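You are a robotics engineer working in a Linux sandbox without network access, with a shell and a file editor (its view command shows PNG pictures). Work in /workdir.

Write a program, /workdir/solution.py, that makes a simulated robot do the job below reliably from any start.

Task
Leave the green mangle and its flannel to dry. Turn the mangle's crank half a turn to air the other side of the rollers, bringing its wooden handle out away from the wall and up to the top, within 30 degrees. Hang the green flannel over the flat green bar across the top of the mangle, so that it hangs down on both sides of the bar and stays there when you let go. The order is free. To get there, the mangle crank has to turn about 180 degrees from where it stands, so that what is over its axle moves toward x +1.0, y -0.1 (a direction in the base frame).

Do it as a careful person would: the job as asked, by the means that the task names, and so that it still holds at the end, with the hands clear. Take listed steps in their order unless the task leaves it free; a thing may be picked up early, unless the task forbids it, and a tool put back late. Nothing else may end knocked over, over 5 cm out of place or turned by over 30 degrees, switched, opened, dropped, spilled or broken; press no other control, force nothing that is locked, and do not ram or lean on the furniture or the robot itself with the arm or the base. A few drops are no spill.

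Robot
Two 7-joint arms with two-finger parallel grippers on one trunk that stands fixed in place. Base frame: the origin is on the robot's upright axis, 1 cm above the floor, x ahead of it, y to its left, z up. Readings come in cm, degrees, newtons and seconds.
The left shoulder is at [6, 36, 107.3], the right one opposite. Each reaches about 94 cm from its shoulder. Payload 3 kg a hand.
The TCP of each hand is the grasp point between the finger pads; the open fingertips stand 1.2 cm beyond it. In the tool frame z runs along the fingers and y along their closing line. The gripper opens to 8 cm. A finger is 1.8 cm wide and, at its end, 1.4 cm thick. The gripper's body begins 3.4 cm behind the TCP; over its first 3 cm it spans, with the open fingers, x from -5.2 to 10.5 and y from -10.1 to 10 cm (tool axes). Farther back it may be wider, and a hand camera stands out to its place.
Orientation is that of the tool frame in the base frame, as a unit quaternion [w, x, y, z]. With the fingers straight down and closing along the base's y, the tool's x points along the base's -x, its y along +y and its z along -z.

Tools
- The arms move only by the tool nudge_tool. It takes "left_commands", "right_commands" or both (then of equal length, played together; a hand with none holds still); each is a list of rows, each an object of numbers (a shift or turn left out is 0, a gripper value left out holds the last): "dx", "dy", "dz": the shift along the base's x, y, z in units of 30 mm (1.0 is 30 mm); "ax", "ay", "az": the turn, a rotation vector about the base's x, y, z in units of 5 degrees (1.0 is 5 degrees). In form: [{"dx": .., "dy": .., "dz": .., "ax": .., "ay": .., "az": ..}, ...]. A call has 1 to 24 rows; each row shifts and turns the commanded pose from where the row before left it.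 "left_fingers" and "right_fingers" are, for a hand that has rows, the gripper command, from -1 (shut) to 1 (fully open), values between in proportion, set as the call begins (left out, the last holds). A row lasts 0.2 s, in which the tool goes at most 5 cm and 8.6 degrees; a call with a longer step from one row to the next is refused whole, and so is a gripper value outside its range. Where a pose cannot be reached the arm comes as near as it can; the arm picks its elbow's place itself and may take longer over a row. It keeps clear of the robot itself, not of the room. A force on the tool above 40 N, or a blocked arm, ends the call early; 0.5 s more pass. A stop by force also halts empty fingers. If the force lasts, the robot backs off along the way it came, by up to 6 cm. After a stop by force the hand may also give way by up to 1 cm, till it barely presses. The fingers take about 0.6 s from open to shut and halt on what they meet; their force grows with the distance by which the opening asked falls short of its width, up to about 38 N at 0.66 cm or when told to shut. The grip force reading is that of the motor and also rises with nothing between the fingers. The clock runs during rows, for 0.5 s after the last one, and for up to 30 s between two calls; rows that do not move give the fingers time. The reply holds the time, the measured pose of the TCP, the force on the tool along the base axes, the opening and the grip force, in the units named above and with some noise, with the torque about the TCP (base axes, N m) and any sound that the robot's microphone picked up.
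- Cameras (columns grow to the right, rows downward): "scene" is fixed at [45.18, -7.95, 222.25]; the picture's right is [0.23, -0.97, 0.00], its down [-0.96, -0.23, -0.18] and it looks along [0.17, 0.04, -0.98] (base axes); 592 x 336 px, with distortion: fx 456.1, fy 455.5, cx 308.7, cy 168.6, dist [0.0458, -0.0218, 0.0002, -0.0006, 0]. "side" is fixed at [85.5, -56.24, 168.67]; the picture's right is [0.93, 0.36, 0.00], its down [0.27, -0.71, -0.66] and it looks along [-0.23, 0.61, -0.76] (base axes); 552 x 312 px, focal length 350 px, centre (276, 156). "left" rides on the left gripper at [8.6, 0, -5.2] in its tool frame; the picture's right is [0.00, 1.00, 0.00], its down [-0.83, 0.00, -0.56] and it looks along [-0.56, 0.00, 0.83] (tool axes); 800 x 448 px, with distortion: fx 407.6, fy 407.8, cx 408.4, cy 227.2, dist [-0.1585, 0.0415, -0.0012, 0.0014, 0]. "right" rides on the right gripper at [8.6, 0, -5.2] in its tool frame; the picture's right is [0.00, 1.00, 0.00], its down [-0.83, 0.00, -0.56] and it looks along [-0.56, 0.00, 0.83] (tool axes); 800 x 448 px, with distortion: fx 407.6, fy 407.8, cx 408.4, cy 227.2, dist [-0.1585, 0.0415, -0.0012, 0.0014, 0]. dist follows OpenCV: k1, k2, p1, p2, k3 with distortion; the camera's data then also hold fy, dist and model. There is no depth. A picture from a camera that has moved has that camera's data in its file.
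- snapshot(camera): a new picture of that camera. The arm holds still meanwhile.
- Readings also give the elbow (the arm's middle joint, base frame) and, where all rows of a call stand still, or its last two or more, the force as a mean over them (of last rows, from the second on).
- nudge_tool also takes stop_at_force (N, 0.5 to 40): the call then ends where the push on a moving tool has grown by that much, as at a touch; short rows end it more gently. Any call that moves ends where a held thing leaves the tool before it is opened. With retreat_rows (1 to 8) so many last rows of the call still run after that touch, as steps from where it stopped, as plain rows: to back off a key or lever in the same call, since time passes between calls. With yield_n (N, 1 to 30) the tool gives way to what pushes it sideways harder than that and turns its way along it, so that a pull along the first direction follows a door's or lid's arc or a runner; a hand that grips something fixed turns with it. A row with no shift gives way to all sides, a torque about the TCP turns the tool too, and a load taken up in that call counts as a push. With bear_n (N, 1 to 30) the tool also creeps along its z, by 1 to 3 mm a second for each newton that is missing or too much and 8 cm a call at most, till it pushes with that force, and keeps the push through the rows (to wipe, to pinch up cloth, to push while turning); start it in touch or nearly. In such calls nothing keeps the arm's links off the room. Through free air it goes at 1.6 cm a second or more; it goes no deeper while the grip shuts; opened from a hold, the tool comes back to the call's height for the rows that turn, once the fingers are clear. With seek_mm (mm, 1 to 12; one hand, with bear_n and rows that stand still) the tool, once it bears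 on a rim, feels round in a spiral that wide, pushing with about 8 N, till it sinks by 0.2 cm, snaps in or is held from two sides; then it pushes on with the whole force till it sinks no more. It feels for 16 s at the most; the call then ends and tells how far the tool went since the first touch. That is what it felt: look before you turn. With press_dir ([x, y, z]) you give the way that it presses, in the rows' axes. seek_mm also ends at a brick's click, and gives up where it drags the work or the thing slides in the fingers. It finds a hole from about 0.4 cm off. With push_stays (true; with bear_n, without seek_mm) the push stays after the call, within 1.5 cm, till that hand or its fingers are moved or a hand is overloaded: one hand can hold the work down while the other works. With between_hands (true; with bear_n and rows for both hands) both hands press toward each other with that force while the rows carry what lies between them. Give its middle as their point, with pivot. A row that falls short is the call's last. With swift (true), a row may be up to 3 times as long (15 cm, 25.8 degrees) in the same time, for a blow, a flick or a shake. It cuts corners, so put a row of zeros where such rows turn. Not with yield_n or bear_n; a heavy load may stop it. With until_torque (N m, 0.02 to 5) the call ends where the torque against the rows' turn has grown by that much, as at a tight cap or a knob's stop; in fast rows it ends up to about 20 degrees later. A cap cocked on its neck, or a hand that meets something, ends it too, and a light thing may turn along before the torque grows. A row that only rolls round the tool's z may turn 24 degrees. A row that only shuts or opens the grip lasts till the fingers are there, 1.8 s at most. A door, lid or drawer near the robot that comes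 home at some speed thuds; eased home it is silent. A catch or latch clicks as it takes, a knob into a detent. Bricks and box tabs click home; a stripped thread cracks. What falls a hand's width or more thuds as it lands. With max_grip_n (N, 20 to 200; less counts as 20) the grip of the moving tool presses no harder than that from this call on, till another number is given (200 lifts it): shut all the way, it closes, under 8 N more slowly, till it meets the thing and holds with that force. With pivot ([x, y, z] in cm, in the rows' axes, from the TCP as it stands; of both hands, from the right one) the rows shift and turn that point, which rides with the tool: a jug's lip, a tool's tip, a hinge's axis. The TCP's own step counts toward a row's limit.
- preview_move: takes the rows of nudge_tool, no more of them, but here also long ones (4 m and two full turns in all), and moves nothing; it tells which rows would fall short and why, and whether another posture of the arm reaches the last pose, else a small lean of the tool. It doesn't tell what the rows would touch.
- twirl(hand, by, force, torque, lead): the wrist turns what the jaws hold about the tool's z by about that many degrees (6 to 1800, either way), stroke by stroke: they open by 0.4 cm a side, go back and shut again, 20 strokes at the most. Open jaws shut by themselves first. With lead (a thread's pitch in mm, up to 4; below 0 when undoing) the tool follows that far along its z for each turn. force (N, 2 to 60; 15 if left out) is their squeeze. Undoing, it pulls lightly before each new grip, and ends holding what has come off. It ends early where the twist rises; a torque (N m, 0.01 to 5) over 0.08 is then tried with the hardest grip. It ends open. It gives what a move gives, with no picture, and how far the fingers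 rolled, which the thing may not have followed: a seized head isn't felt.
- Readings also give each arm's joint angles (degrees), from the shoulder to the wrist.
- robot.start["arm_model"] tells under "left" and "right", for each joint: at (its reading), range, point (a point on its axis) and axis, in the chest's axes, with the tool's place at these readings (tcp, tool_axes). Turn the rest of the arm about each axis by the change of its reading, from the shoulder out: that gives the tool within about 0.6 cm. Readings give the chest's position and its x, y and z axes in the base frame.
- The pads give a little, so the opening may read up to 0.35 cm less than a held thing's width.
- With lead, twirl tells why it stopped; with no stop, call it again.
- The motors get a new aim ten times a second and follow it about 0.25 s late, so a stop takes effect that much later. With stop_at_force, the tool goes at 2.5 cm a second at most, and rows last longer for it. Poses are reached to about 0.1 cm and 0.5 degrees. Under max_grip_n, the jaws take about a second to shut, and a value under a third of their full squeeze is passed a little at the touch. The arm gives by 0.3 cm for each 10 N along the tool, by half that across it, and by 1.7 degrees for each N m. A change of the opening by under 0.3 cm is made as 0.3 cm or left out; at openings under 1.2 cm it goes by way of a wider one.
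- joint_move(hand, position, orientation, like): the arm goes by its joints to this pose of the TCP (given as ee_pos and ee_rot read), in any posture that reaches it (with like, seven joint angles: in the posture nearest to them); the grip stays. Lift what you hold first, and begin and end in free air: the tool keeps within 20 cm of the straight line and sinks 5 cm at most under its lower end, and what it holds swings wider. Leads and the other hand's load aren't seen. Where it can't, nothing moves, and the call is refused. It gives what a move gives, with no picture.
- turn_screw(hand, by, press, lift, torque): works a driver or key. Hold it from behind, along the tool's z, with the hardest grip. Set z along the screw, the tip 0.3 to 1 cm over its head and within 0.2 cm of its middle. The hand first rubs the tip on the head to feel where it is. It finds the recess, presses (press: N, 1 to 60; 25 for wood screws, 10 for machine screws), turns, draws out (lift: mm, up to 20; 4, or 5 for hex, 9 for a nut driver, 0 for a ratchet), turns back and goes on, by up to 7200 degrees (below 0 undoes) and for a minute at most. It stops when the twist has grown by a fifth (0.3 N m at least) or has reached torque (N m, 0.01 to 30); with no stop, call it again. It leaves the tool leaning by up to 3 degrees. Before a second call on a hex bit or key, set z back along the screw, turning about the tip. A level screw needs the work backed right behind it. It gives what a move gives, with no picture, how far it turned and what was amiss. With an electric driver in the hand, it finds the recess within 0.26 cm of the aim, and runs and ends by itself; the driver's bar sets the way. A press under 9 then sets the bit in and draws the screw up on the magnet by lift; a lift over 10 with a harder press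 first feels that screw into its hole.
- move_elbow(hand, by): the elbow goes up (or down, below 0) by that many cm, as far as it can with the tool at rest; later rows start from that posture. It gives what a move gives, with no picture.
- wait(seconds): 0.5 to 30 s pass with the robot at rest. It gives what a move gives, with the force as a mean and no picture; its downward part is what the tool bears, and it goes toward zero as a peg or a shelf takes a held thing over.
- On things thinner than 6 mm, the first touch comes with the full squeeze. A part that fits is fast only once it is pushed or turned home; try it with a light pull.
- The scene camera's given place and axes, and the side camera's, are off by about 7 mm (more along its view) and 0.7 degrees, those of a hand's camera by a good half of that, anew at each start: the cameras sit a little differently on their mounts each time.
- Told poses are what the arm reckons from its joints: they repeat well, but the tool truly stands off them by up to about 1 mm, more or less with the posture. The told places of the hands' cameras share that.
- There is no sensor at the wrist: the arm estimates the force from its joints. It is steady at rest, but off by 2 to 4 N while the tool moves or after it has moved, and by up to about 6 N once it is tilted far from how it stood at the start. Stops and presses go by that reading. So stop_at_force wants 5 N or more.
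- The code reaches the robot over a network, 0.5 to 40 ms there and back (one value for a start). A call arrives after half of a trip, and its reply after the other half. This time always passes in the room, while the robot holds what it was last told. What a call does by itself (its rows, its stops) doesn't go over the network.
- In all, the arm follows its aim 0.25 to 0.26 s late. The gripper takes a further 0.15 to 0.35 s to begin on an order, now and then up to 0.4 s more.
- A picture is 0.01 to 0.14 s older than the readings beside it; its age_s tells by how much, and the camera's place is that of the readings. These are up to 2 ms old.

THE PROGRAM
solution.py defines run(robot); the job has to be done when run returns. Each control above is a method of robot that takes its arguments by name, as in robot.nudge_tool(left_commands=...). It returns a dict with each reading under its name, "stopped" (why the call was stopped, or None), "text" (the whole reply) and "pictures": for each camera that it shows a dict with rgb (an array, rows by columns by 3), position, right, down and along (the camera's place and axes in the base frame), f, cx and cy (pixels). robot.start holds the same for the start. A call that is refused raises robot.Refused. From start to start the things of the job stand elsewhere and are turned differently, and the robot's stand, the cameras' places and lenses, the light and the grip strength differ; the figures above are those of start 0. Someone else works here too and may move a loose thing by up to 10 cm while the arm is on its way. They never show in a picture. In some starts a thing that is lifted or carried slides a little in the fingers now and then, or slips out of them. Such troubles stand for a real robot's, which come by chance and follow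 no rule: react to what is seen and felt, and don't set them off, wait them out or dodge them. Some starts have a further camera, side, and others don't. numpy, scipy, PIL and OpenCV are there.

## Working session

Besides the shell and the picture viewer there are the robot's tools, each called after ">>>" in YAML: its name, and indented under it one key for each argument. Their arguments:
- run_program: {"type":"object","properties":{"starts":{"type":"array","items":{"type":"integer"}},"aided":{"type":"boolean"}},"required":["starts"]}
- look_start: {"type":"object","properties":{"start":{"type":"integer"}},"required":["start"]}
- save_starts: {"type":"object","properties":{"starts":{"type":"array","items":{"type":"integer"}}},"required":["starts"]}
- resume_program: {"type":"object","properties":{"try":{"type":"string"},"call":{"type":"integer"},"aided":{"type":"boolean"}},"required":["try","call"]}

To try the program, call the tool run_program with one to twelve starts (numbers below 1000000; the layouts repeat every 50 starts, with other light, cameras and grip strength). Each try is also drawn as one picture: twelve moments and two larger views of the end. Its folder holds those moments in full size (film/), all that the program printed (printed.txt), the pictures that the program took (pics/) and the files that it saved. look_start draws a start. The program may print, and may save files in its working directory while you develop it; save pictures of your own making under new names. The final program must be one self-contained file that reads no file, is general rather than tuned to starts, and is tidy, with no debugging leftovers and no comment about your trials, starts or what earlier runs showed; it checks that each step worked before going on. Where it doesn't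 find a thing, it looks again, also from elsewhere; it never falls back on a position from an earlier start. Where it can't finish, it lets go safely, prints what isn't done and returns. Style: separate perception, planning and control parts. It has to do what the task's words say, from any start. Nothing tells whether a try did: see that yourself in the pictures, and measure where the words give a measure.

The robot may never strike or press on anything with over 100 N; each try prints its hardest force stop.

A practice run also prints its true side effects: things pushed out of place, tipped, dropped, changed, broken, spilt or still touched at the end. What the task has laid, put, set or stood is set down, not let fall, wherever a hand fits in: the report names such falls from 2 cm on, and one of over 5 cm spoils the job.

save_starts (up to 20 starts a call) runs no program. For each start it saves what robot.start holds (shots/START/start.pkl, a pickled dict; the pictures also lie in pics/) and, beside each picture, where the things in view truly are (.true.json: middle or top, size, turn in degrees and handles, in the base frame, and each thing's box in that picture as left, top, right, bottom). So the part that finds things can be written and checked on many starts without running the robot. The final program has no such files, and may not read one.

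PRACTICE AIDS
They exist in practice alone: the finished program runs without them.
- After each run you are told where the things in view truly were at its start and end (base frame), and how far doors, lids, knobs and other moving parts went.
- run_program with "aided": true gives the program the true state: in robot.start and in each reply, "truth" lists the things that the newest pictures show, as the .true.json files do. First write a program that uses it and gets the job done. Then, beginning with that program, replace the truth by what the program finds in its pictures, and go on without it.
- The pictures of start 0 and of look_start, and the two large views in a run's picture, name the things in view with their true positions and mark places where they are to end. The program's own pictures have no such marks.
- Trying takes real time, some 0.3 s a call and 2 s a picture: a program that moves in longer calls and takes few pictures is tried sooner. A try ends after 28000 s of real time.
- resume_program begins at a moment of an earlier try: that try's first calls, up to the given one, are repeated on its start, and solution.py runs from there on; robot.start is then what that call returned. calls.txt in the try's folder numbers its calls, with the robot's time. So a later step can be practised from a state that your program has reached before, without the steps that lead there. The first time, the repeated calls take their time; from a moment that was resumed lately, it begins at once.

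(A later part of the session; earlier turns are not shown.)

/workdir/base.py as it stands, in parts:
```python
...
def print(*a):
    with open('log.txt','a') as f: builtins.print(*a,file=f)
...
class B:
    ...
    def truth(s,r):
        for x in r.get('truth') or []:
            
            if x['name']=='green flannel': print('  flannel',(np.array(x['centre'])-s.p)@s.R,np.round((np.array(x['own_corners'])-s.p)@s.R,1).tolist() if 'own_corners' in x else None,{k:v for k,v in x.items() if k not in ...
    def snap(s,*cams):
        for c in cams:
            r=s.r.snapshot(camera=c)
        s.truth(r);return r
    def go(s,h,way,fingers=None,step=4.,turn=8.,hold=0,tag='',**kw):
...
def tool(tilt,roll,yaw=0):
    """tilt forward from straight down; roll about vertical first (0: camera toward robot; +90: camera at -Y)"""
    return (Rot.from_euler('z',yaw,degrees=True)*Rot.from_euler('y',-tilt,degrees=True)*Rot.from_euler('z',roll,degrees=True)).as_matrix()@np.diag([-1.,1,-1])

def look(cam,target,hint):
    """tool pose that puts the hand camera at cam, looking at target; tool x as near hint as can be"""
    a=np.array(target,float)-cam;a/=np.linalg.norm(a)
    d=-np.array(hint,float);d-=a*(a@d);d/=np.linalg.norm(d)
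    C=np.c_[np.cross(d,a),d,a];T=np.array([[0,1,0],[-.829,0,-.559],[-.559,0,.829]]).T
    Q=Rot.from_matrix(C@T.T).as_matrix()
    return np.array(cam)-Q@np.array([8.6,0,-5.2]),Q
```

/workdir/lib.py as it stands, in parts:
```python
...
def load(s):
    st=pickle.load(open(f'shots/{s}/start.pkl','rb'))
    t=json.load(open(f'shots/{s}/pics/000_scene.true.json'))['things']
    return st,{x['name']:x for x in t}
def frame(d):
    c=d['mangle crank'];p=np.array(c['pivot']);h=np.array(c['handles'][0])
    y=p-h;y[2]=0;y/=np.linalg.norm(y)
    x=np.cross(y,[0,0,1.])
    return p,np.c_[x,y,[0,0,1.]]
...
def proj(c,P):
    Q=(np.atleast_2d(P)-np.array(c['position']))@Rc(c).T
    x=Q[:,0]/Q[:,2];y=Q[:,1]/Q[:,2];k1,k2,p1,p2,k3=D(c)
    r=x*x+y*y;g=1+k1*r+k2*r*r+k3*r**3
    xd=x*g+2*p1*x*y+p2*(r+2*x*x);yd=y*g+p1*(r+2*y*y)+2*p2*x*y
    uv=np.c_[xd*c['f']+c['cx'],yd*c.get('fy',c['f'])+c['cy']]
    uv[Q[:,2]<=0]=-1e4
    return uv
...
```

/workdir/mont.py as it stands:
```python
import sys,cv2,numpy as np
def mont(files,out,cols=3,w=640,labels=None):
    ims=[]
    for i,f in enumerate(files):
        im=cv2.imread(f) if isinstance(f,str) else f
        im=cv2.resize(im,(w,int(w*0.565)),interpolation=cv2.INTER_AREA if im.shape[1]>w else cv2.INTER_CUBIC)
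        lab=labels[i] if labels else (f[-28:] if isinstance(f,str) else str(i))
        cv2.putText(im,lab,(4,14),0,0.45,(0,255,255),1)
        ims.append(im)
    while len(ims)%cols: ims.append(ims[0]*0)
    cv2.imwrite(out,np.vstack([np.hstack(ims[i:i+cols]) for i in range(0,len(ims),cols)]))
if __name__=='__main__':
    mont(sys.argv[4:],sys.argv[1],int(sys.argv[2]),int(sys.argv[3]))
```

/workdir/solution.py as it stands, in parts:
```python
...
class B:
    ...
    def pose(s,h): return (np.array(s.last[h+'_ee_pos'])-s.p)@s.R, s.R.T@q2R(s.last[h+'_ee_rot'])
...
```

```bash
cd /workdir; head -16 runs/006_start7/log.txt | cut -c1-260;  P=runs/006_start7/pics; python3 mont.py v/a.png 4 450 $(ls $P/*_left.png | sed -n 2,5p) $(ls $P/*_right.png | sed -n 2,5p)
```

```text
frame [72.2  7.5 88.3] [0.05 1.   0.  ] [0.05, 1.0, 0.0]
  flannel [-15.63   0.16   2.6 ] [[-24.9, -7.1, -1.1], [-5.6, -8.0, 3.1], [-4.8, 7.1, 3.1], [-25.2, 7.7, 0.4]] {'top_z': 92.0, 'lies_open': 1.0}
 right t 2.8 p [-10.56 -32.08  28.68] F [-1.65 -0.89 -0.1 ] w 8.01 0.0 q [18.0, -7.6, -14.4, 118.1, 36.5, 64.1, -90.0]
 left t 6.3 p [-19.58  -0.09   5.93] F [ 1.95 -0.8   0.2 ] w 4.0 0.1 q [18.9, 9.1, 11.8, 127.8, -2.8, 43.3, 109.3]
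  flannel [-15.63   0.16   2.6 ] [[-24.9, -7.1, -1.1], [-5.6, -8.0, 3.1], [-4.8, 7.1, 3.1], [-25.2, 7.7, 0.4]] {'top_z': 92.0, 'lies_open': 1.0}
 left t 8.4 p [-19.44  -0.05   4.49] F [2.   0.11 2.8 ] w 4.0 0.1 q [19.0, 10.8, 11.5, 128.0, -3.4, 41.4, 109.6]
   TEXT ["stopped in row 7 (left hand): the force on the tool changed by as much as was asked; the commanded pose now lies on the row's line, as far along as the tool got"]
   err [ 0.06 -0.05  1.49] 0.3
  flannel [-15.74   0.26   2.8 ] [[-26.1, -6.8, -0.1], [-5.6, -8.0, 3.1], [-4.8, 7.1, 3.1], [-25.7, 7.6, 1.2]] {'top_z': 91.8, 'lies_open': 1.0}
 left t 14.6 p [-19.46  -0.09   4.47] F [ 1.25 -0.93  4.4 ] w 0.1 1.8 q [18.9, 10.7, 11.6, 128.2, -2.8, 41.2, 109.5]
  flannel [-16.02  -0.06   2.8 ] [[-26.6, -5.4, -0.6], [-7.4, -8.6, 3.1], [-4.9, 5.9, 3.1], [-25.1, 6.9, 1.7]] {'top_z': 92.1, 'lies_open': 0.94}
 left t 16.4 p [-17.04   0.09  11.99] F [-1.02 -1.56 -1.  ] w 0.05 0.1 q [18.2, 6.9, 11.3, 120.5, -1.9, 52.5, 107.7]
  flannel [-15.92  -0.05   2.6 ] [[-24.7, -6.6, -2.1], [-6.7, -8.9, 3.1], [-4.6, 6.0, 3.1], [-25.3, 7.8, 0.8]] {'top_z': 92.0, 'lies_open': 0.98}
 left t 18.4 p [-13.99  -0.11  21.99] F [ 1.32 -0.43 -1.4 ] w 0.05 0.1 q [17.7, 6.5, 10.9, 105.6, -1.2, 68.2, 105.6]
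  flannel [-15.92  -0.05   2.6 ] [[-24.8, -6.6, -2.1], [-6.7, -8.9, 3.1], [-4.6, 6.0, 3.1], [-25.3, 7.8, 0.8]] {'top_z': 92.0, 'lies_open': 1.0}
 left t 23.9 p [-13.01   0.05  22.24] F [ 1.56 -1.12 -0.3 ] w 0.05 0.0 q [10.3, 4.1, 18.6, 110.4, -5.5, 59.0, -71.7]
```

View /workdir/v/a.png

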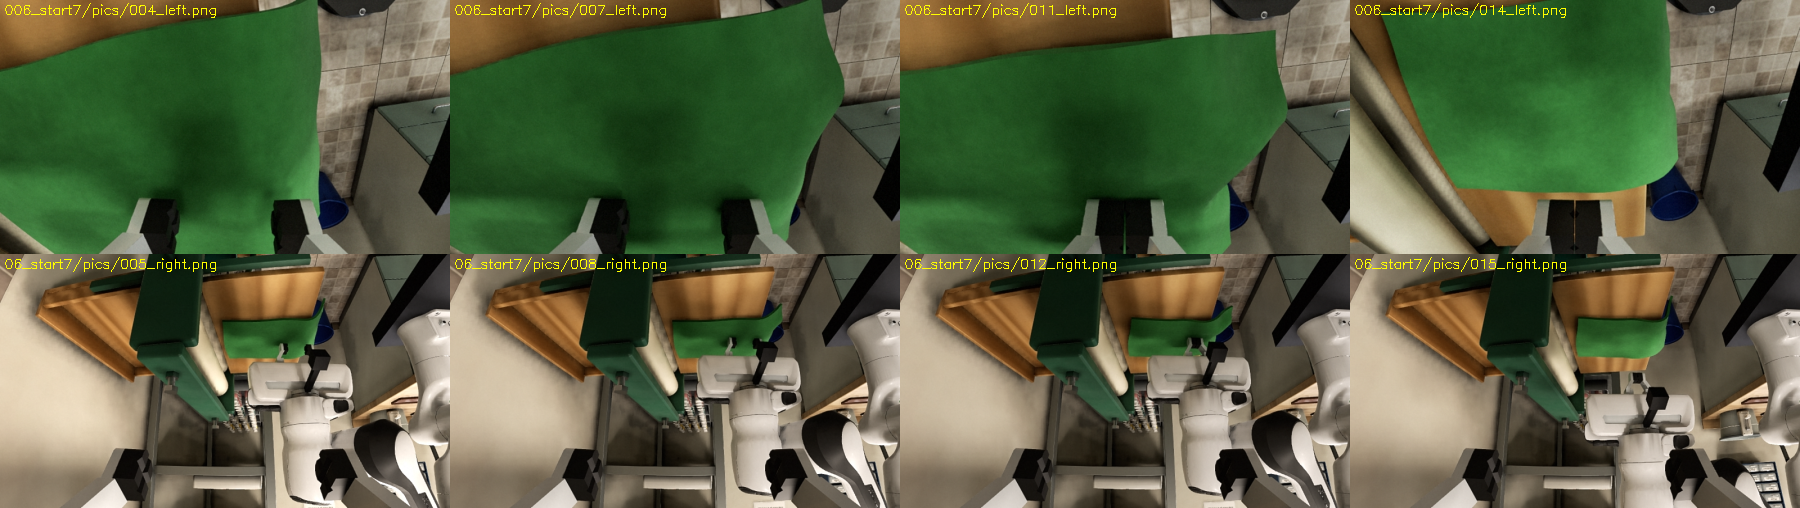

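```bash
cd /workdir; cat base.py - > solution.py <<'E'
def run(robot):
    b=B(robot);b.truth(robot.start)
    b.go('right',[look([-12,-42,28],[-6,0,12],[0,0,-1])])
    for roll,op,f,x,y in [(-90,1,4,-17,0),(-90,1,8,-17,0),(-90,1,15,-17,0),(-90,.4,8,-18,0),(-90,0,8,-19,0),(0,1,4,-18,0),(0,1,8,-18,0),(0,.3,8,-18,0),(0,1,4,-18,6),(0,.3,4,-18,6)]:
        Q=tool(0,roll);print('====',roll,op,f,x,y)
        b.go('left',[([x,y,10],Q),([x,y,5.5],Q)],fingers=op)
        b.go('left',[([x,y,3],Q)],step=.3,stop_at_force=5)
        b.go('left',[],fingers=-1,hold=4,bear_n=f)
        b.go('left',[([x,y,8],Q)],step=1,tag='LIFT')
        b.snap('left','right')
        b.go('left',[([x,y,4.5],Q)],step=1)
        b.go('left',[],fingers=op,hold=1)
        b.go('left',[([x,y,10],Q)],step=2)
        b.snap('left')
E
```

```text
(no output)
```

>>> run_program:
  starts: [7,3]
  aided: true

```text
start 7: the program ran to its end; ended at 142 s after 101 calls; force stops 0; side effects: none; picture: runs/007_start7/film.png
truly, at the start (base frame, cm): mangle crank middle [72.1, 5.3, 87.4], turned to 0.0 degrees (shut 0.0, open 360.0); green flannel middle [56.6, 8.5, 90.9], its own corners [[47.0, 1.7, 87.2], [66.2, -0.2, 91.4], [67.8, 14.8, 91.4], [47.4, 16.5, 88.7]], 100% lying open; mangle top roller middle [72.2, 7.5, 94.7], turned to 0.0 degrees (shut 0.0, open 360.0)
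truly, at the end (base frame, cm): mangle crank middle [72.1, 5.3, 87.4], turned to 0.0 degrees (shut 0.0, open 360.0); green flannel middle [52.5, 8.5, 88.4], its own corners [[49.8, 0.9, 80.5], [59.6, 0.3, 91.4], [60.7, 15.2, 91.4], [49.3, 15.6, 80.4]], 58% lying open; mangle top roller middle [72.2, 7.5, 94.7], turned to 0.0 degrees (shut 0.0, open 360.0); mini lotion bottle flip top middle [67.3, 51.0, 92.1], turned to -0.0 degrees (shut 0.0, open 150.0); mini lotion bottle middle [67.4, 51.0, 88.1], turned -93.0 degrees; mini lotion bottle flip top middle [72.8, 50.6, 92.1], turned to -0.0 degrees (shut 0.0, open 150.0); mini lotion bottle middle [72.9, 50.6, 88.1], turned -93.0 degrees; mini lotion bottle flip top middle [78.0, 50.2, 92.1], turned to -0.0 degrees (shut 0.0, open 150.0); mini lotion bottle flip top middle [67.7, 55.5, 92.1], turned to -0.0 degrees (shut 0.0, open 150.0); mini lotion bottle middle [78.1, 50.2, 88.1], turned -93.0 degrees; mini lotion bottle middle [67.8, 55.5, 88.1], turned -93.0 degrees
truly, parts that move: mangle crank turns from 0 (shut) to 360 (open) degrees: 0 at the start, 0 to 0 on the way, 0 at the end; mangle top roller turns from 0 (shut) to 360 (open) degrees: 0 at the start, 0 to 0 on the way, 0 at the end; mini lotion bottle flip top turns from 0 (shut) to 150 (open) degrees: -0 at the start, -0 to -0 on the way, -0 at the end; mini lotion bottle flip top turns from 0 (shut) to 150 (open) degrees: -0 at the start, -0 to -0 on the way, -0 at the end; mini lotion bottle flip top turns from 0 (shut) to 150 (open) degrees: -0 at the start, -0 to -0 on the way, -0 at the end; mini lotion bottle flip top turns from 0 (shut) to 150 (open) degrees: -0 at the start, -0 to -0 on the way, -0 at the end; mini lotion bottle flip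 top turns from 0 (shut) to 150 (open) degrees: -0 at the start, -0 to -0 on the way, -0 at the end; mini lotion bottle flip top turns from 0 (shut) to 150 (open) degrees: -0 at the start, -0 to -0 on the way, -0 at the end

start 3: the program ran to its end; ended at 135 s after 101 calls; force stops 0; side effects: mangle flannel on the floor; picture: runs/007_start3/film.png
truly, at the start (base frame, cm): mangle crank middle [72.6, 9.6, 88.5], turned to 0.0 degrees (shut 0.0, open 360.0); green flannel middle [56.9, 12.0, 92.1], its own corners [[47.7, 4.5, 88.3], [67.0, 3.8, 92.5], [67.7, 18.8, 92.5], [47.3, 19.4, 89.8]], 100% lying open; cotton pads pack middle [65.0, 57.3, 124.1], turned -89.0 degrees; cotton pads pack middle [70.6, 57.4, 124.1], turned -90.0 degrees; mangle top roller middle [72.6, 11.9, 95.8], turned to 0.0 degrees (shut 0.0, open 360.0); cotton pads pack middle [76.1, 57.3, 124.1], turned -91.0 degrees
truly, at the end (base frame, cm): mangle crank middle [72.6, 9.6, 88.5], turned to 0.0 degrees (shut 0.0, open 360.0); green flannel middle [54.6, 6.9, 0.8], its own corners [[55.3, -5.9, 0.7], [42.8, 10.3, 2.1], [53.7, 19.7, 0.7], [66.2, 2.4, 0.7]], 100% lying open; mangle top roller middle [72.6, 11.9, 95.8], turned to 0.0 degrees (shut 0.0, open 360.0); mini lotion bottle flip top middle [65.1, 55.0, 93.3], turned to -0.0 degrees (shut 0.0, open 150.0); mini lotion bottle middle [65.2, 55.0, 89.3], turned -90.0 degrees; mini lotion bottle flip top middle [70.6, 54.9, 93.3], turned to -0.0 degrees (shut 0.0, open 150.0); mini lotion bottle middle [70.7, 54.9, 89.3], turned -90.0 degrees; mini lotion bottle flip top middle [65.2, 59.4, 93.3], turned to -0.0 degrees (shut 0.0, open 150.0); mini lotion bottle middle [75.9, 54.9, 89.3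], turned -90.0 degrees
truly, parts that move: mangle crank turns from 0 (shut) to 360 (open) degrees: 0 at the start, 0 to 0 on the way, 0 at the end; mangle top roller turns from 0 (shut) to 360 (open) degrees: 0 at the start, 0 to 0 on the way, 0 at the end; mini lotion bottle flip top turns from 0 (shut) to 150 (open) degrees: -0 at the start, -0 to -0 on the way, -0 at the end; mini lotion bottle flip top turns from 0 (shut) to 150 (open) degrees: -0 at the start, -0 to -0 on the way, -0 at the end; mini lotion bottle flip top turns from 0 (shut) to 150 (open) degrees: -0 at the start, -0 to -0 on the way, -0 at the end; mini lotion bottle flip top turns from 0 (shut) to 150 (open) degrees: -0 at the start, -0 to -0 on the way, -0 at the end; mini lotion bottle flip top turns from 0 (shut) to 150 (open) degrees: -0 at the start, -0 to -0 on the way, -0 at the end
```

```bash
cd /workdir; for s in 7 3; do grep -A1 "====\|LIFT" runs/007_start$s/log.txt | grep "====\|LIFT\|flannel" | sed 's/ q .*//;s/\[\[.*\]\]//;s/left t.*F/F/' | paste - - - ; done;  P=runs/007_start7/pics; python3 mont.py v/a.png 5 360 $(ls $P/*_left.png | sed -n '2~2p') $(ls $P/*_right.png | sed -n 2,11p)
```

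```text
==== -90 1 4 -17 0	LIFT F [ 2.36 -1.08  0.  ] w 0.48 26.6	  flannel [-17.14   0.28   4.5 ]  {'top_z': 97.0, 'lies_open': 0.69}
==== -90 1 8 -17 0	LIFT F [ 0.09 -1.6  -1.5 ] w 0.49 25.9	  flannel [-17.23   0.18   4.5 ]  {'top_z': 97.3, 'lies_open': 0.72}
==== -90 1 15 -17 0	LIFT F [ 1.73 -2.31 -1.4 ] w 0.61 8.0	==== -90 0.4 8 -18 0
LIFT F [-0.08 -2.21 -2.3 ] w 0.48 15.7	==== -90 0 8 -19 0	LIFT F [ 1.42 -2.13 -1.  ] w 0.59 6.2
==== 0 1 4 -18 0	LIFT F [ 1.09 -1.74 -1.5 ] w 0.51 16.8	  flannel [-17.1   -0.51   4.  ]  {'top_z': 96.3, 'lies_open': 0.62}
==== 0 1 8 -18 0	LIFT F [ 1.54 -0.72 -3.4 ] w 0.59 10.3	==== 0 0.3 8 -18 0
LIFT F [ 2.84 -0.75  0.  ] w 0.58 3.7	==== 0 1 4 -18 6	LIFT F [-0.85 -1.05 -1.6 ] w 0.61 8.5
  flannel [-18.64   3.91   3.6 ]  {'top_z': 97.2, 'lies_open': 0.58}	==== 0 0.3 4 -18 6	LIFT F [ 2.6  -1.76 -2.1 ] w 0.48 25.9
  flannel [-18.67   2.71   3.  ]  {'top_z': 96.6, 'lies_open': 0.62}		
==== -90 1 4 -17 0	LIFT F [-2.4  -0.18  2.1 ] w 0.48 31.5	  flannel [-17.2    0.21   4.6 ]  {'top_z': 98.3, 'lies_open': 0.72}
==== -90 1 8 -17 0	LIFT F [-0.41 -1.2   0.1 ] w 0.61 7.1	  flannel [-17.2    0.31   4.5 ]  {'top_z': 98.4, 'lies_open': 0.73}
==== -90 1 15 -17 0	LIFT F [-0.71 -1.8  -0.5 ] w 0.64 6.2	==== -90 0.4 8 -18 0
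LIFT F [-3.41 -1.58  1.8 ] w 0.38 31.5	  flannel [-17.19   1.11   4.2 ]  {'top_z': 98.2, 'lies_open': 0.71}	==== -90 0 8 -19 0
LIFT F [-0.21 -1.3  -0.6 ] w 0.35 7.6	==== 0 1 4 -18 0	LIFT F [ 0.29 -1.5   0.7 ] w 0.38 30.9
  flannel [-17.5    0.32   4.4 ]  {'top_z': 96.6, 'lies_open': 0.67}	==== 0 1 8 -18 0	LIFT F [ 0.38 -2.6   0.5 ] w 0.45 30.7
  flannel [-17.5   -0.08   4.2 ]  {'top_z': 97.2, 'lies_open': 0.63}	==== 0 0.3 8 -18 0	LIFT F [-1.61 -1.89  2.1 ] w 0.54 7.9
  flannel [-17.8    0.42   3.7 ]  {'top_z': 97.0, 'lies_open': 0.6}	==== 0 1 4 -18 6	LIFT F [-0.9  -0.69  1.  ] w 0.48 31.1
  flannel [-18.88   3.73   3.2 ]  {'top_z': 98.4, 'lies_open': 0.58}	==== 0 0.3 4 -18 6	LIFT F [ 0.69 -2.   -1.1 ] w 0.0 21.1
  flannel [-18.03  -4.88 -88.6 ]  {'top_z': 2.1, 'lies_open': 1.0}		
```

View /workdir/v/a.png

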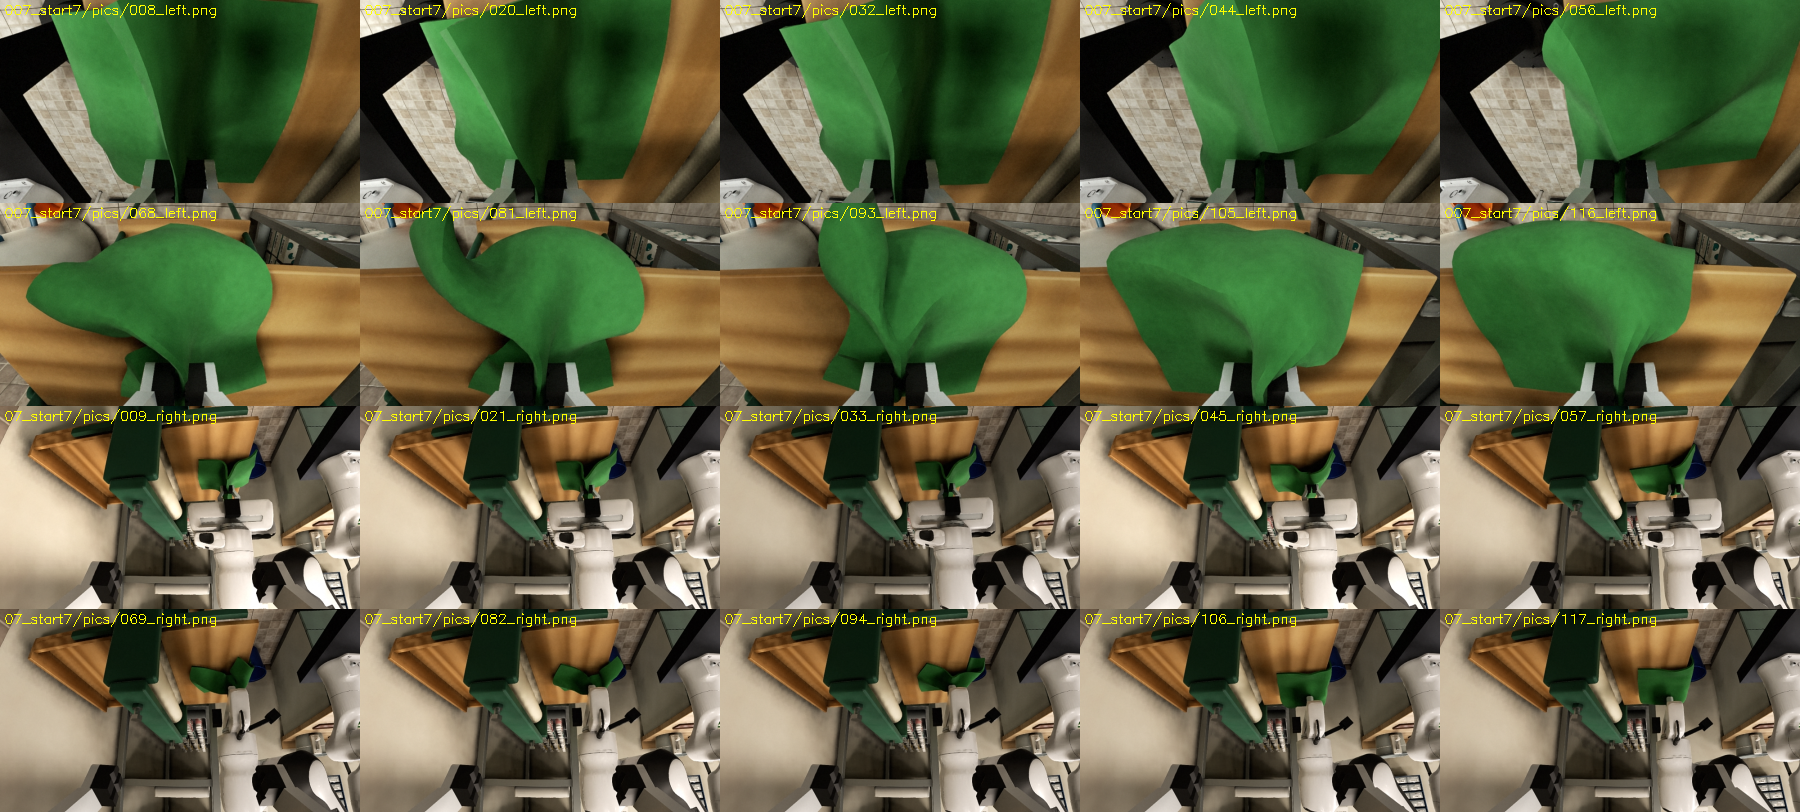

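```bash
cd /workdir; cat > t.py <<'E'
from lib import *
import glob
from mont import mont
def feats(rgb):
    im=cv2.GaussianBlur(rgb.astype(np.float32),(0,0),1.0)+4
    L=np.log(im)
    a=L[...,1]-L[...,0];b=L[...,1]-L[...,2]
    g=(im.min(2)>50)&(im.max(2)<245)&(abs(a+.08)<.2)&(abs(b-.15)<.3)
    return a,b,np.median(a[g]),np.median(b[g])
pts={'fl':[[x,y,3.3] for x in(-20,-14,-7) for y in(-5,0,5)],'bar':[[x,y,15.2] for x in(-1.5,1.5) for y in(-12,-5,0,5,12)],'barf':[[-3,y,13.8] for y in(-12,-5,0,5,12)],'cheek':[[-3.9,y,z] for y in(-19,19) for z in (5,8,11)],'wood':[[x,y,2.9] for x in(-20,-14,-7) for y in(-15,-11,11,15)],'roll':[[-2.2,y,8.6] for y in(-12,-5,0,5,12)]}
out={k:[] for k in pts};W=[]
for s in range(40):
    st,d=load(s);p,R=frame(d)
    c=st['pictures']['left'];a,b,a0,b0=feats(c['rgb']);W.append([a0,b0])
    for k,P in pts.items():
        uv=proj(c,np.array(P)@R.T+p).round().astype(int)
        for u,v in uv:
            if 0<=u<800 and 0<=v<335: out[k].append([a[v,u]-a0,b[v,u]-b0,c['rgb'][v,u,1]])
print(np.percentile(W,[0,50,100],axis=0).round(2).T.tolist())
for k in out: print(k,np.percentile(out[k],[0,2,50,98,100],axis=0).round(2).T.tolist())
ims=[]
for f in ['shots/2/pics/000_left.png','shots/29/pics/000_right.png','runs/004_start29/pics/053_right.png',sorted(glob.glob('runs/005_start3/pics/*_right.png'))[-1],sorted(glob.glob('runs/005_start2/pics/*_right.png'))[-3]]:
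    im=cv2.imread(f);a,b,a0,b0=feats(im[:,:,::-1])
    cm=lambda x:cv2.applyColorMap(np.clip(x*255,0,255).astype(np.uint8),cv2.COLORMAP_JET)
    ims+=[im,cm((a-a0)/2.5+.4),cm((b-b0)/np.maximum(a-a0,.01))*((a-a0)>.25)[...,None]]
mont(ims,'v/a.png',3,480)
E
python3 t.py
```

```text
[[-0.2, -0.08, 0.05], [0.03, 0.16, 0.25]]
fl [[0.71, 0.75, 0.83, 0.94, 1.01], [0.51, 0.55, 0.63, 0.81, 0.91], [52.0, 67.7, 110.5, 167.5, 187.0]]
bar [[0.41, 0.48, 0.66, 0.85, 0.94], [0.09, 0.14, 0.22, 0.35, 0.4], [26.0, 32.84, 65.0, 109.0, 141.0]]
barf [[-0.33, -0.28, 0.03, 0.82, 0.87], [0.06, 0.07, 0.23, 0.49, 0.56], [7.0, 42.56, 68.0, 121.44, 140.0]]
cheek [[0.38, 0.45, 0.65, 0.76, 0.85], [0.1, 0.18, 0.27, 0.56, 0.69], [8.0, 26.0, 55.0, 87.48, 112.0]]
wood [[-0.39, -0.35, -0.22, -0.07, -0.05], [0.14, 0.23, 0.41, 0.66, 0.85], [39.0, 64.18, 124.0, 204.82, 223.0]]
roll [[-0.02, -0.01, 0.03, 0.06, 0.08], [-0.07, -0.06, -0.02, 0.08, 0.09], [137.0, 140.0, 199.5, 250.02, 255.0]]
```

View /workdir/v/a.png

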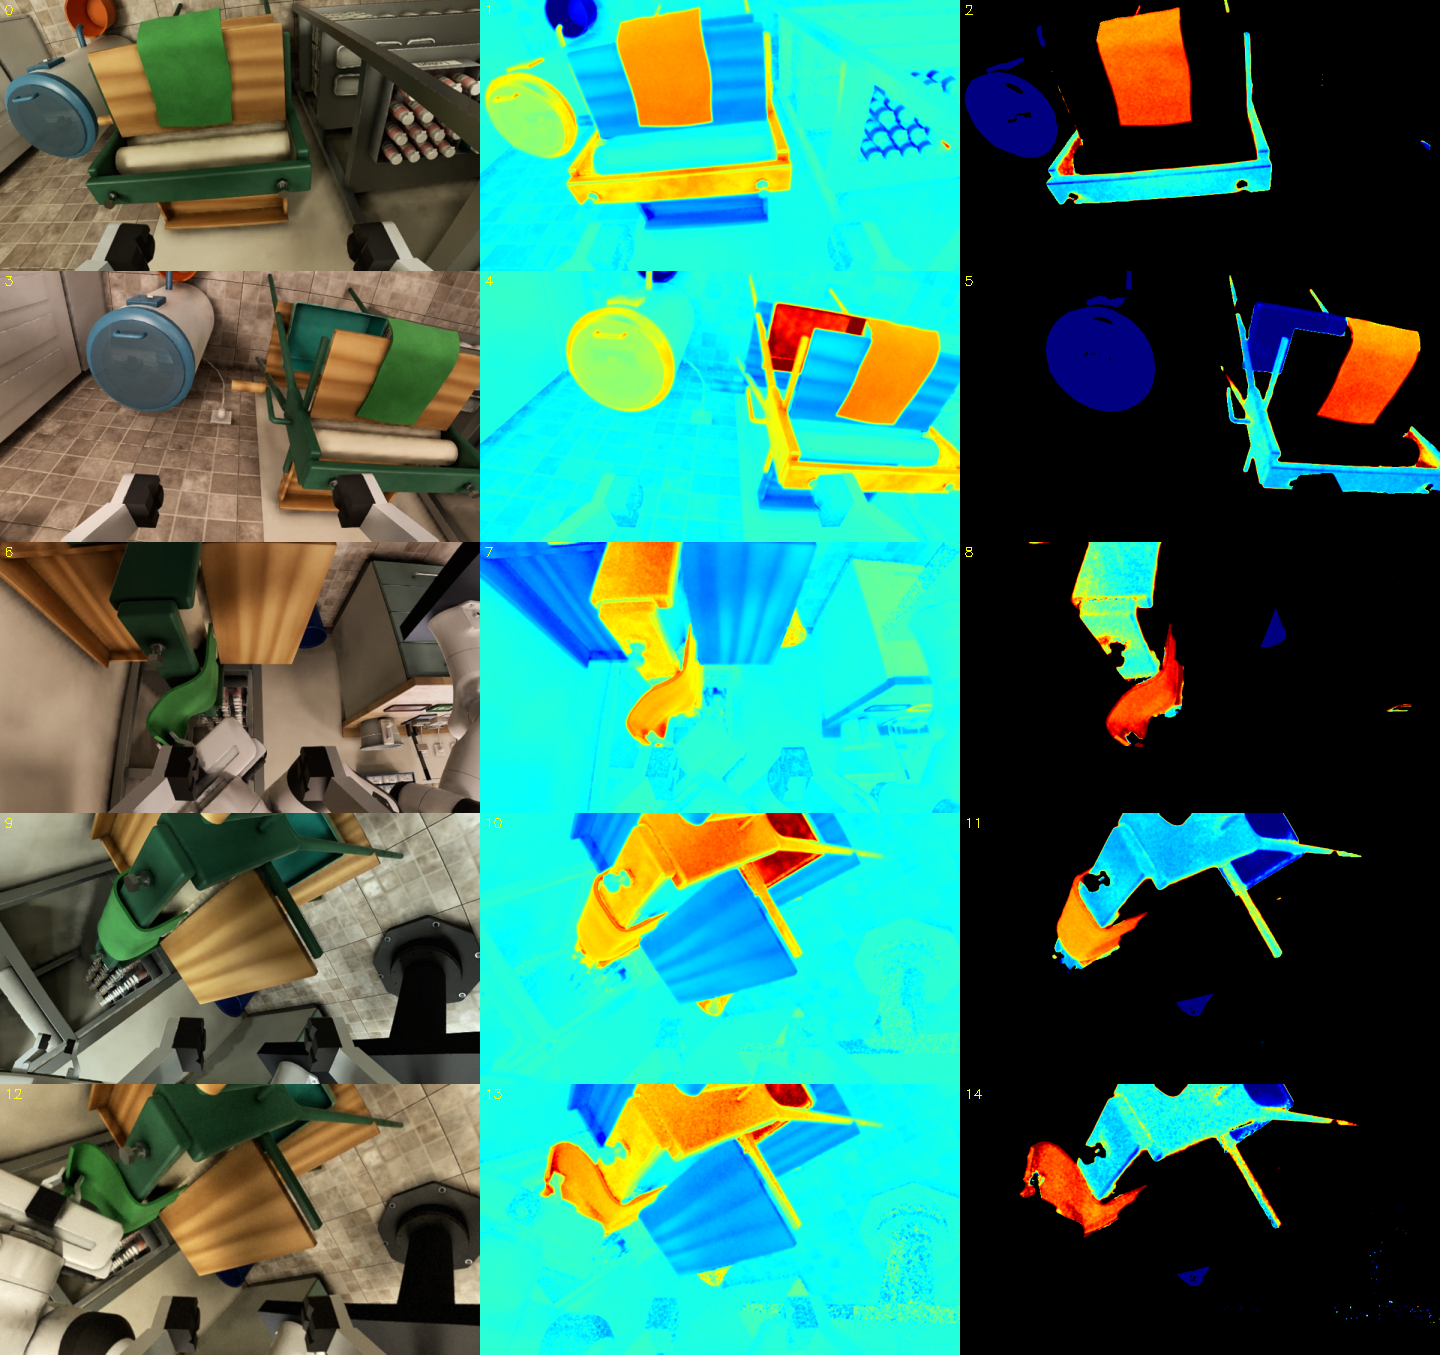

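```bash
cd /workdir; mkdir -p src; cat > src/1_head.py <<'E'
"""Leave the mangle to dry: crank handle to the top, flannel over the top bar.

Lengths are in cm and angles in degrees.  Unless said otherwise, places are in the mangle's
frame: origin in the middle of the crank's axle, x toward the wall, y along the axle away from
the crank, z up.  That frame is found in the pictures; only the things' shapes are known.
"""
import itertools
from collections import namedtuple

import cv2
import numpy as np
from scipy.ndimage import map_coordinates
from scipy.optimize import least_squares
from scipy.spatial import ConvexHull
from scipy.spatial.transform import Rotation

X, Y, Z = np.eye(3)

BOARD_FRONT, BOARD_BACK, BOARD_SIDE, BOARD_TOP = -22.3, -4.1, 17.5, 2.9
BAR_HALF, BAR_TOP = 3.0, 15.2
CRANK_RADIUS, HANDLE_RADIUS, HANDLE_ENDS = 14.0, 1.4, (-34.5, -25.5)
CLOTH_LENGTH, CLOTH_WIDTH = 22.0, 15.0

Pose = namedtuple("Pose", "place axes")


class Trouble(Exception):
    """A step did not work."""


def turn(axis, degrees):
    return Rotation.from_rotvec(np.multiply(axis, degrees), degrees=True).as_matrix()


def grid(*ranges):
    return np.array(list(itertools.product(*ranges)), float)


def around(middle, reach, step):
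    return middle + np.arange(-reach, reach + 1e-6, step)


E
cat > src/2_mangle.py <<'E'
# ======================================================================================
# Perception: pictures and the mangle
# ======================================================================================

def colour_masks(rgb):
    """Masks of wood, green paint and green cloth, with the colour cast taken out."""
    smooth = cv2.GaussianBlur(rgb.astype(np.float32), (0, 0), 1.0) + 4.0
    red, green, blue = np.moveaxis(np.log(smooth), 2, 0)
    over_red, over_blue = green - red, green - blue
    grey = ((smooth.min(2) > 50) & (smooth.max(2) < 245)
            & (abs(over_red + 0.08) < 0.2) & (abs(over_blue - 0.13) < 0.25))
    if grey.any():
        over_red -= np.median(over_red[grey])
        over_blue -= np.median(over_blue[grey])
    greenish = (over_red > 0.3) & (over_blue > 0.15 * over_red)
    cloth = greenish & (over_blue > 0.61 * over_red) & (smooth[..., 1] > 24)
    wood = (over_blue - over_red > 0.27) & (over_red < 0.02) & (over_blue > 0.1)
    return {"wood": wood, "paint": greenish & ~cloth, "cloth": cloth}


class View:
    """One picture with its camera's pose in the base frame."""

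    def __init__(self, camera, picture):
        self.camera = camera
        self.place = np.array(picture["position"], float)
        self.axes = np.array([picture[k] for k in ("right", "down", "along")], float).T
        self.focal = np.array([picture["f"], picture.get("fy", picture["f"])], float)
        self.centre = np.array([picture["cx"], picture["cy"]], float)
        self.dist = np.array(picture.get("dist", np.zeros(5)), float)
        self.rgb = np.asarray(picture["rgb"], np.float32)
        self.masks = colour_masks(self.rgb)

    def pixels(self, pose, points):
        """Where points show, for a camera pose given in the points' frame."""
        local = (points - pose.place) @ pose.axes
        depth = np.maximum(local[..., 2], 1e-3)
        x, y = np.clip(local[..., 0] / depth, -2, 2), np.clip(local[..., 1] / depth, -2, 2)
        k1, k2, p1, p2, k3 = self.dist
        r = np.minimum(x * x + y * y, 2.5)
        gain = 1 + r * (k1 + r * (k2 + r * k3))
        bent = np.stack([x * gain + 2 * p1 * x * y + p2 * (r + 2 * x * x),
                         y * gain + 2 * p2 * x * y + p1 * (r + 2 * y * y)], -1)
        return bent * self.focal + self.centre

    def rays(self, pose, pixels):
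        bent = ((pixels - self.centre) / self.focal).reshape(-1, 1, 2)
        flat = cv2.undistortPointsIter(bent, np.eye(3), self.dist, None, None, (3, 30, 1e-8))
        return np.c_[flat.reshape(-1, 2), np.ones(len(flat))] @ pose.axes.T

    def holds(self, pixels, margin=0):
        size = np.array(self.rgb.shape[1::-1])
        return ((pixels >= margin) & (pixels <= size - 1 - margin)).all(-1)

    @staticmethod
    def read(image, pixels, order=1):
        """Values of an image at pixels; 0 outside it."""
        return map_coordinates(np.asarray(image, np.float32),
                               [pixels[..., 1], pixels[..., 0]], order=order)


class Solid:
    """A convex part of the mangle."""

    def __init__(self, stuff, corners):
        self.stuff, self.corners = stuff, np.array(corners, float)
        self.faces = ConvexHull(self.corners).equations

    @classmethod
    def box(cls, stuff, xs, ys, zs, bevel=0.0):
        corners = grid(xs, ys, zs)
        inward = np.sign(corners.mean(0) - corners) * bevel
        return cls(stuff, np.vstack([corners + inward * (1 - axis) for axis in (X, Y, Z)]))

    @classmethod
    def rod(cls, stuff, x, ys, z, radius):
        angles = np.linspace(0, 2 * np.pi, 20, endpoint=False)
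        return cls(stuff, [(x + radius * np.cos(a), y, z + radius * np.sin(a))
                           for a in angles for y in ys])

    def depth(self, eye, rays):
        """How far along each ray the solid begins; infinite where the ray misses it."""
        slope = rays @ self.faces[:, :3].T
        along = -(self.faces[:, :3] @ eye + self.faces[:, 3]) / np.where(slope, slope, 1e-12)
        enter = np.where(slope < 0, along, 0).max(-1)
        leave = np.where(slope >= 0, along, np.inf).min(-1)
        return np.where(enter < leave, enter, np.inf)

    def outline(self, eye, spacing=0.5):
        """Points on the outline seen from eye, and the outward direction at each."""
        middle = self.corners.mean(0)
        sight = middle - eye
        across = np.linalg.svd(sight[None])[2][1:]
        offsets = self.corners - eye
        ring = self.corners[ConvexHull(offsets @ across.T / (offsets @ sight)[:, None]).vertices]
        points, outward = [np.empty((0, 3))], [np.empty((0, 3))]
        for a, b in zip(ring, np.roll(ring, -1, 0)):
            count = int(np.linalg.norm(b - a) / spacing + 0.5)
            normal = np.cross(a - eye, b - eye)
            normal *= np.sign(normal @ (a - middle)) / np.linalg.norm(normal)
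            points.append(a + np.outer((np.arange(count) + 0.5) / max(count, 1), b - a))
            outward.append(np.tile(normal, (count, 1)))
        return np.vstack(points), np.vstack(outward)


def handle_place(angle, y):
    """A point on the handle's axis; the angle runs from the bottom by the front to the top."""
    return turn(Y, angle) @ np.array([0.0, y, -CRANK_RADIUS])


def handle_solid(angle):
    x, _, z = handle_place(angle, 0.0)
    return Solid.rod("wood", x, HANDLE_ENDS, z, HANDLE_RADIUS)


FIXED_PARTS = [
    Solid.box("wood", (BOARD_FRONT, BOARD_BACK), (-BOARD_SIDE, BOARD_SIDE), (1.7, BOARD_TOP), 0.1),
    Solid.box("wood", (3.5, 26.0), (-17.5, 17.5), (-2.0, 2.0), 0.1),
    Solid.box("paint", (-BAR_HALF, BAR_HALF), (-20.2, 20.2), (13.0, BAR_TOP), 0.3),
    Solid.box("paint", (-3.9, 3.9), (-20.6, -17.6), (-6.0, 13.0), 0.3),
    Solid.box("paint", (-3.9, 3.9), (17.6, 20.6), (-6.0, 13.0), 0.3),
    Solid.rod("roller", 0.0, (-17.0, 17.0), 0.0, 3.2),
    Solid.rod("roller", 0.0, (-17.0, 17.0), 6.4, 3.2),
]


def stuff_along(parts, eye, points):
    """What the sight lines through these points meet first."""
    depths = np.array([part.depth(eye, points - eye) for part in parts])
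    stuffs = np.array([part.stuff for part in parts])
    return np.where(np.isfinite(depths.min(0)), stuffs[depths.argmin(0)], "")


def match_outline(view, pose, part, parts, reach):
    """Pairs a part's visible outline with the picture's edges, up to reach pixels from it.

    Gives the model points, the edge pixels, the edges' normals and the number of points tried.
    """
    points, outward = part.outline(pose.place)
    pixels = view.pixels(pose, points)
    clear = (view.holds(pixels, reach + 6)
             & (stuff_along(parts, pose.place, points + 0.3 * outward) != part.stuff))
    for other in parts:
        if other is not part:
            clear &= other.depth(pose.place, points - 0.3 * outward - pose.place) > 1
    points, outward, pixels = points[clear], outward[clear], pixels[clear]
    tangents = view.pixels(pose, points + 0.002 * np.cross(outward, points - pose.place)) - pixels
    normals = tangents[:, ::-1] * (-1, 1) / np.linalg.norm(tangents, axis=1, keepdims=True)

    steps = np.arange(-reach - 5, reach + 6)
    lines = pixels[:, None] + steps[:, None] * normals[:, None]
    total = np.cumsum(view.read(view.masks[part.stuff], lines), 1)
    fall = (2 * total[:, 5:-5] - total[:, :-10] - total[:, 10:]) / 5
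    best = (fall - 0.15 * abs(steps[5:-5]) / reach).argmax(1)
    colours = np.stack([view.read(view.rgb[..., k], lines) for k in range(3)], -1)
    near = abs(steps[:-1] - steps[5:-5][best][:, None]) <= 2
    weight = np.linalg.norm(np.diff(colours, axis=1), axis=2) ** 3 * near + 1e-9
    offsets = weight @ (steps[:-1] + 0.5) / weight.sum(1)
    good = fall.max(1) > 0.65
    return points[good], (pixels + offsets[:, None] * normals)[good], normals[good], len(good)


class Mangle:
    """Where the mangle stands (x, y, z, yaw in the base frame), and the cameras' mount errors."""

    MOUNT_SPREAD = np.array([0.25, 0.25, 0.25, 0.25, 0.25, 0.25])
    MARKS = [  # places, and what wood, paint and cloth seen there count
        (grid((-20, -13, -6), around(0, 15, 5), [BOARD_TOP]), (1, -1, 1)),
        (grid((-2, 1.5), around(0, 18, 3), [BAR_TOP]), (-1, 1, 0)),
        (grid([-3.9], (-19, 19), (5, 8, 11)), (-1, 1, 0)),
        (grid([-1.5], around(0, 13.5, 3), [8.5]), (-1, -1, -1)),
        (grid((-20, -13), (-22, 22), [BOARD_TOP]), (-1, 0, -1)),
        (grid((-1, 1), (-24, 24), [BAR_TOP]), (0, -1, -1)),
        (grid([7], around(0, 15, 5), [BAR_TOP]), (0, -1, -1)),
    ]

    def __init__(self):
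        self.stand = None
        self.mounts = {"left": np.zeros(6), "right": np.zeros(6)}
        self.views = []

    @property
    def frame(self):
        return Pose(self.stand[:3], turn(Z, self.stand[3]))

    def camera(self, view, stand=None, mounts=None):
        """The pose of a view's camera in the mangle's frame."""
        stand = self.stand if stand is None else stand
        mount = (mounts or self.mounts).get(view.camera, np.zeros(6))
        back = turn(Z, -stand[3])
        return Pose(back @ (view.place + view.axes @ mount[:3] - stand[:3]),
                    back @ view.axes @ turn(mount[3:], 1.0))

    def find(self, views):
        """Searches the space in front of the robot; tells whether the mangle is there."""
        stands = grid(around(72, 33, 3), around(0, 54, 3), around(88, 12, 6), around(0, 30, 10))
        x, y, z, yaw = self._likeliest(stands, views, 9)
        stands = grid(around(x, 4, 1), around(y, 4, 1), around(z, 5, 1), around(yaw, 8, 2))
        self.stand = self._likeliest(stands, views, 7)
        self.views = [view for view in views if view.camera in self.mounts]
        return self._fit((24, 12, 6, 4))

    def refine(self, view):
        """Takes in one more picture; tells whether all the pictures agree with the model."""
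        self.views.append(view)
        return self._fit((14, 7, 4))

    def _likeliest(self, stands, views, blur):
        turns = Rotation.from_euler("z", stands[:, 3:], degrees=True).as_matrix()
        score = np.zeros(len(stands))
        for view, (places, counts) in itertools.product(views, self.MARKS):
            worth = sum(np.float32(count) * view.masks[stuff]
                        for count, stuff in zip(counts, ("wood", "paint", "cloth")))
            points = places @ turns.transpose(0, 2, 1) + stands[:, None, :3]
            pixels = view.pixels(Pose(view.place, view.axes), points)
            score += view.read(cv2.GaussianBlur(worth, (0, 0), blur), pixels, 0).sum(1)
        return stands[score.argmax()]

    def _fit(self, reaches):
        def unpack(values):
            return values[:4], {"left": values[4:10], "right": values[10:]}

        def misses(values):
            stand, mounts = unpack(values)
            errors = [((view.pixels(self.camera(view, stand, mounts), points) - edges)
                       * normals).sum(1) for view, points, edges, normals in matches]
            errors = np.concatenate(errors)
            damped = np.sign(errors) * np.sqrt(np.log1p(errors ** 2))
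            return np.r_[0.3 * damped, values[4:] / np.tile(self.MOUNT_SPREAD, 2)]

        for reach in reaches:
            matches, tried = [], 0
            for view in self.views:
                found = [match_outline(view, self.camera(view), part, FIXED_PARTS, reach)
                         for part in FIXED_PARTS if part.stuff in view.masks]
                *columns, counts = zip(*found)
                matches.append((view, *map(np.vstack, columns)))
                tried += sum(counts)
            matched = sum(len(match[1]) for match in matches)
            if matched < 100:
                return False
            start = np.r_[self.stand, self.mounts["left"], self.mounts["right"]]
            self.stand, self.mounts = unpack(least_squares(misses, start, max_nfev=25).x)
        return matched > 0.45 * tried


E
cat > build.sh <<'E'
cat src/[0-9]_*.py > solution.py
E
sh build.sh; cat > t.py <<'E'
from lib import *
import solution as S,time,sys
out=[]
for s in range(0,40,int(sys.argv[1])):
    st,d=load(s);p,R=frame(d);t=time.time()
    m=S.Mangle();ok=m.find([S.View(k,st['pictures'][k]) for k in('left','right','scene')])
    e=np.r_[(m.stand[:3]-p)@R,m.stand[3]-np.degrees(np.arctan2(R[1,0],R[0,0]))];out.append(e)
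    if not ok or abs(e).max()>1: print(s,ok,e.round(2))
print(np.mean(out,0).round(2),np.std(out,0).round(2),time.time()-t)
ims=[]
for v in m.views:
    im=cv2.resize(v.rgb[:,:,::-1].astype(np.uint8),None,fx=1.5,fy=1.5)
    for part in S.FIXED_PARTS+[S.handle_solid(0)]:
        for u in v.pixels(m.camera(v),part.outline(m.camera(v).place)[0]): cv2.circle(im,tuple((u*1.5+.75).astype(int)),1,(255,0,255),-1)
        if part.stuff in v.masks:
            for u in S.match_outline(v,m.camera(v),part,S.FIXED_PARTS,6)[1]: cv2.circle(im,tuple((u*1.5+.75).astype(int)),1,(255,255,0),-1)
    ims.append(im)
cv2.imwrite('v/a.png',np.vstack(ims))
E
cp t.py tfind.py; python3 t.py 3
```

```text
36 True [-0.17 -0.01  1.49  0.29]
[ 0.21 -0.15  0.4  -0.03] [0.36 0.25 0.46 0.22] 1.4102320671081543
```

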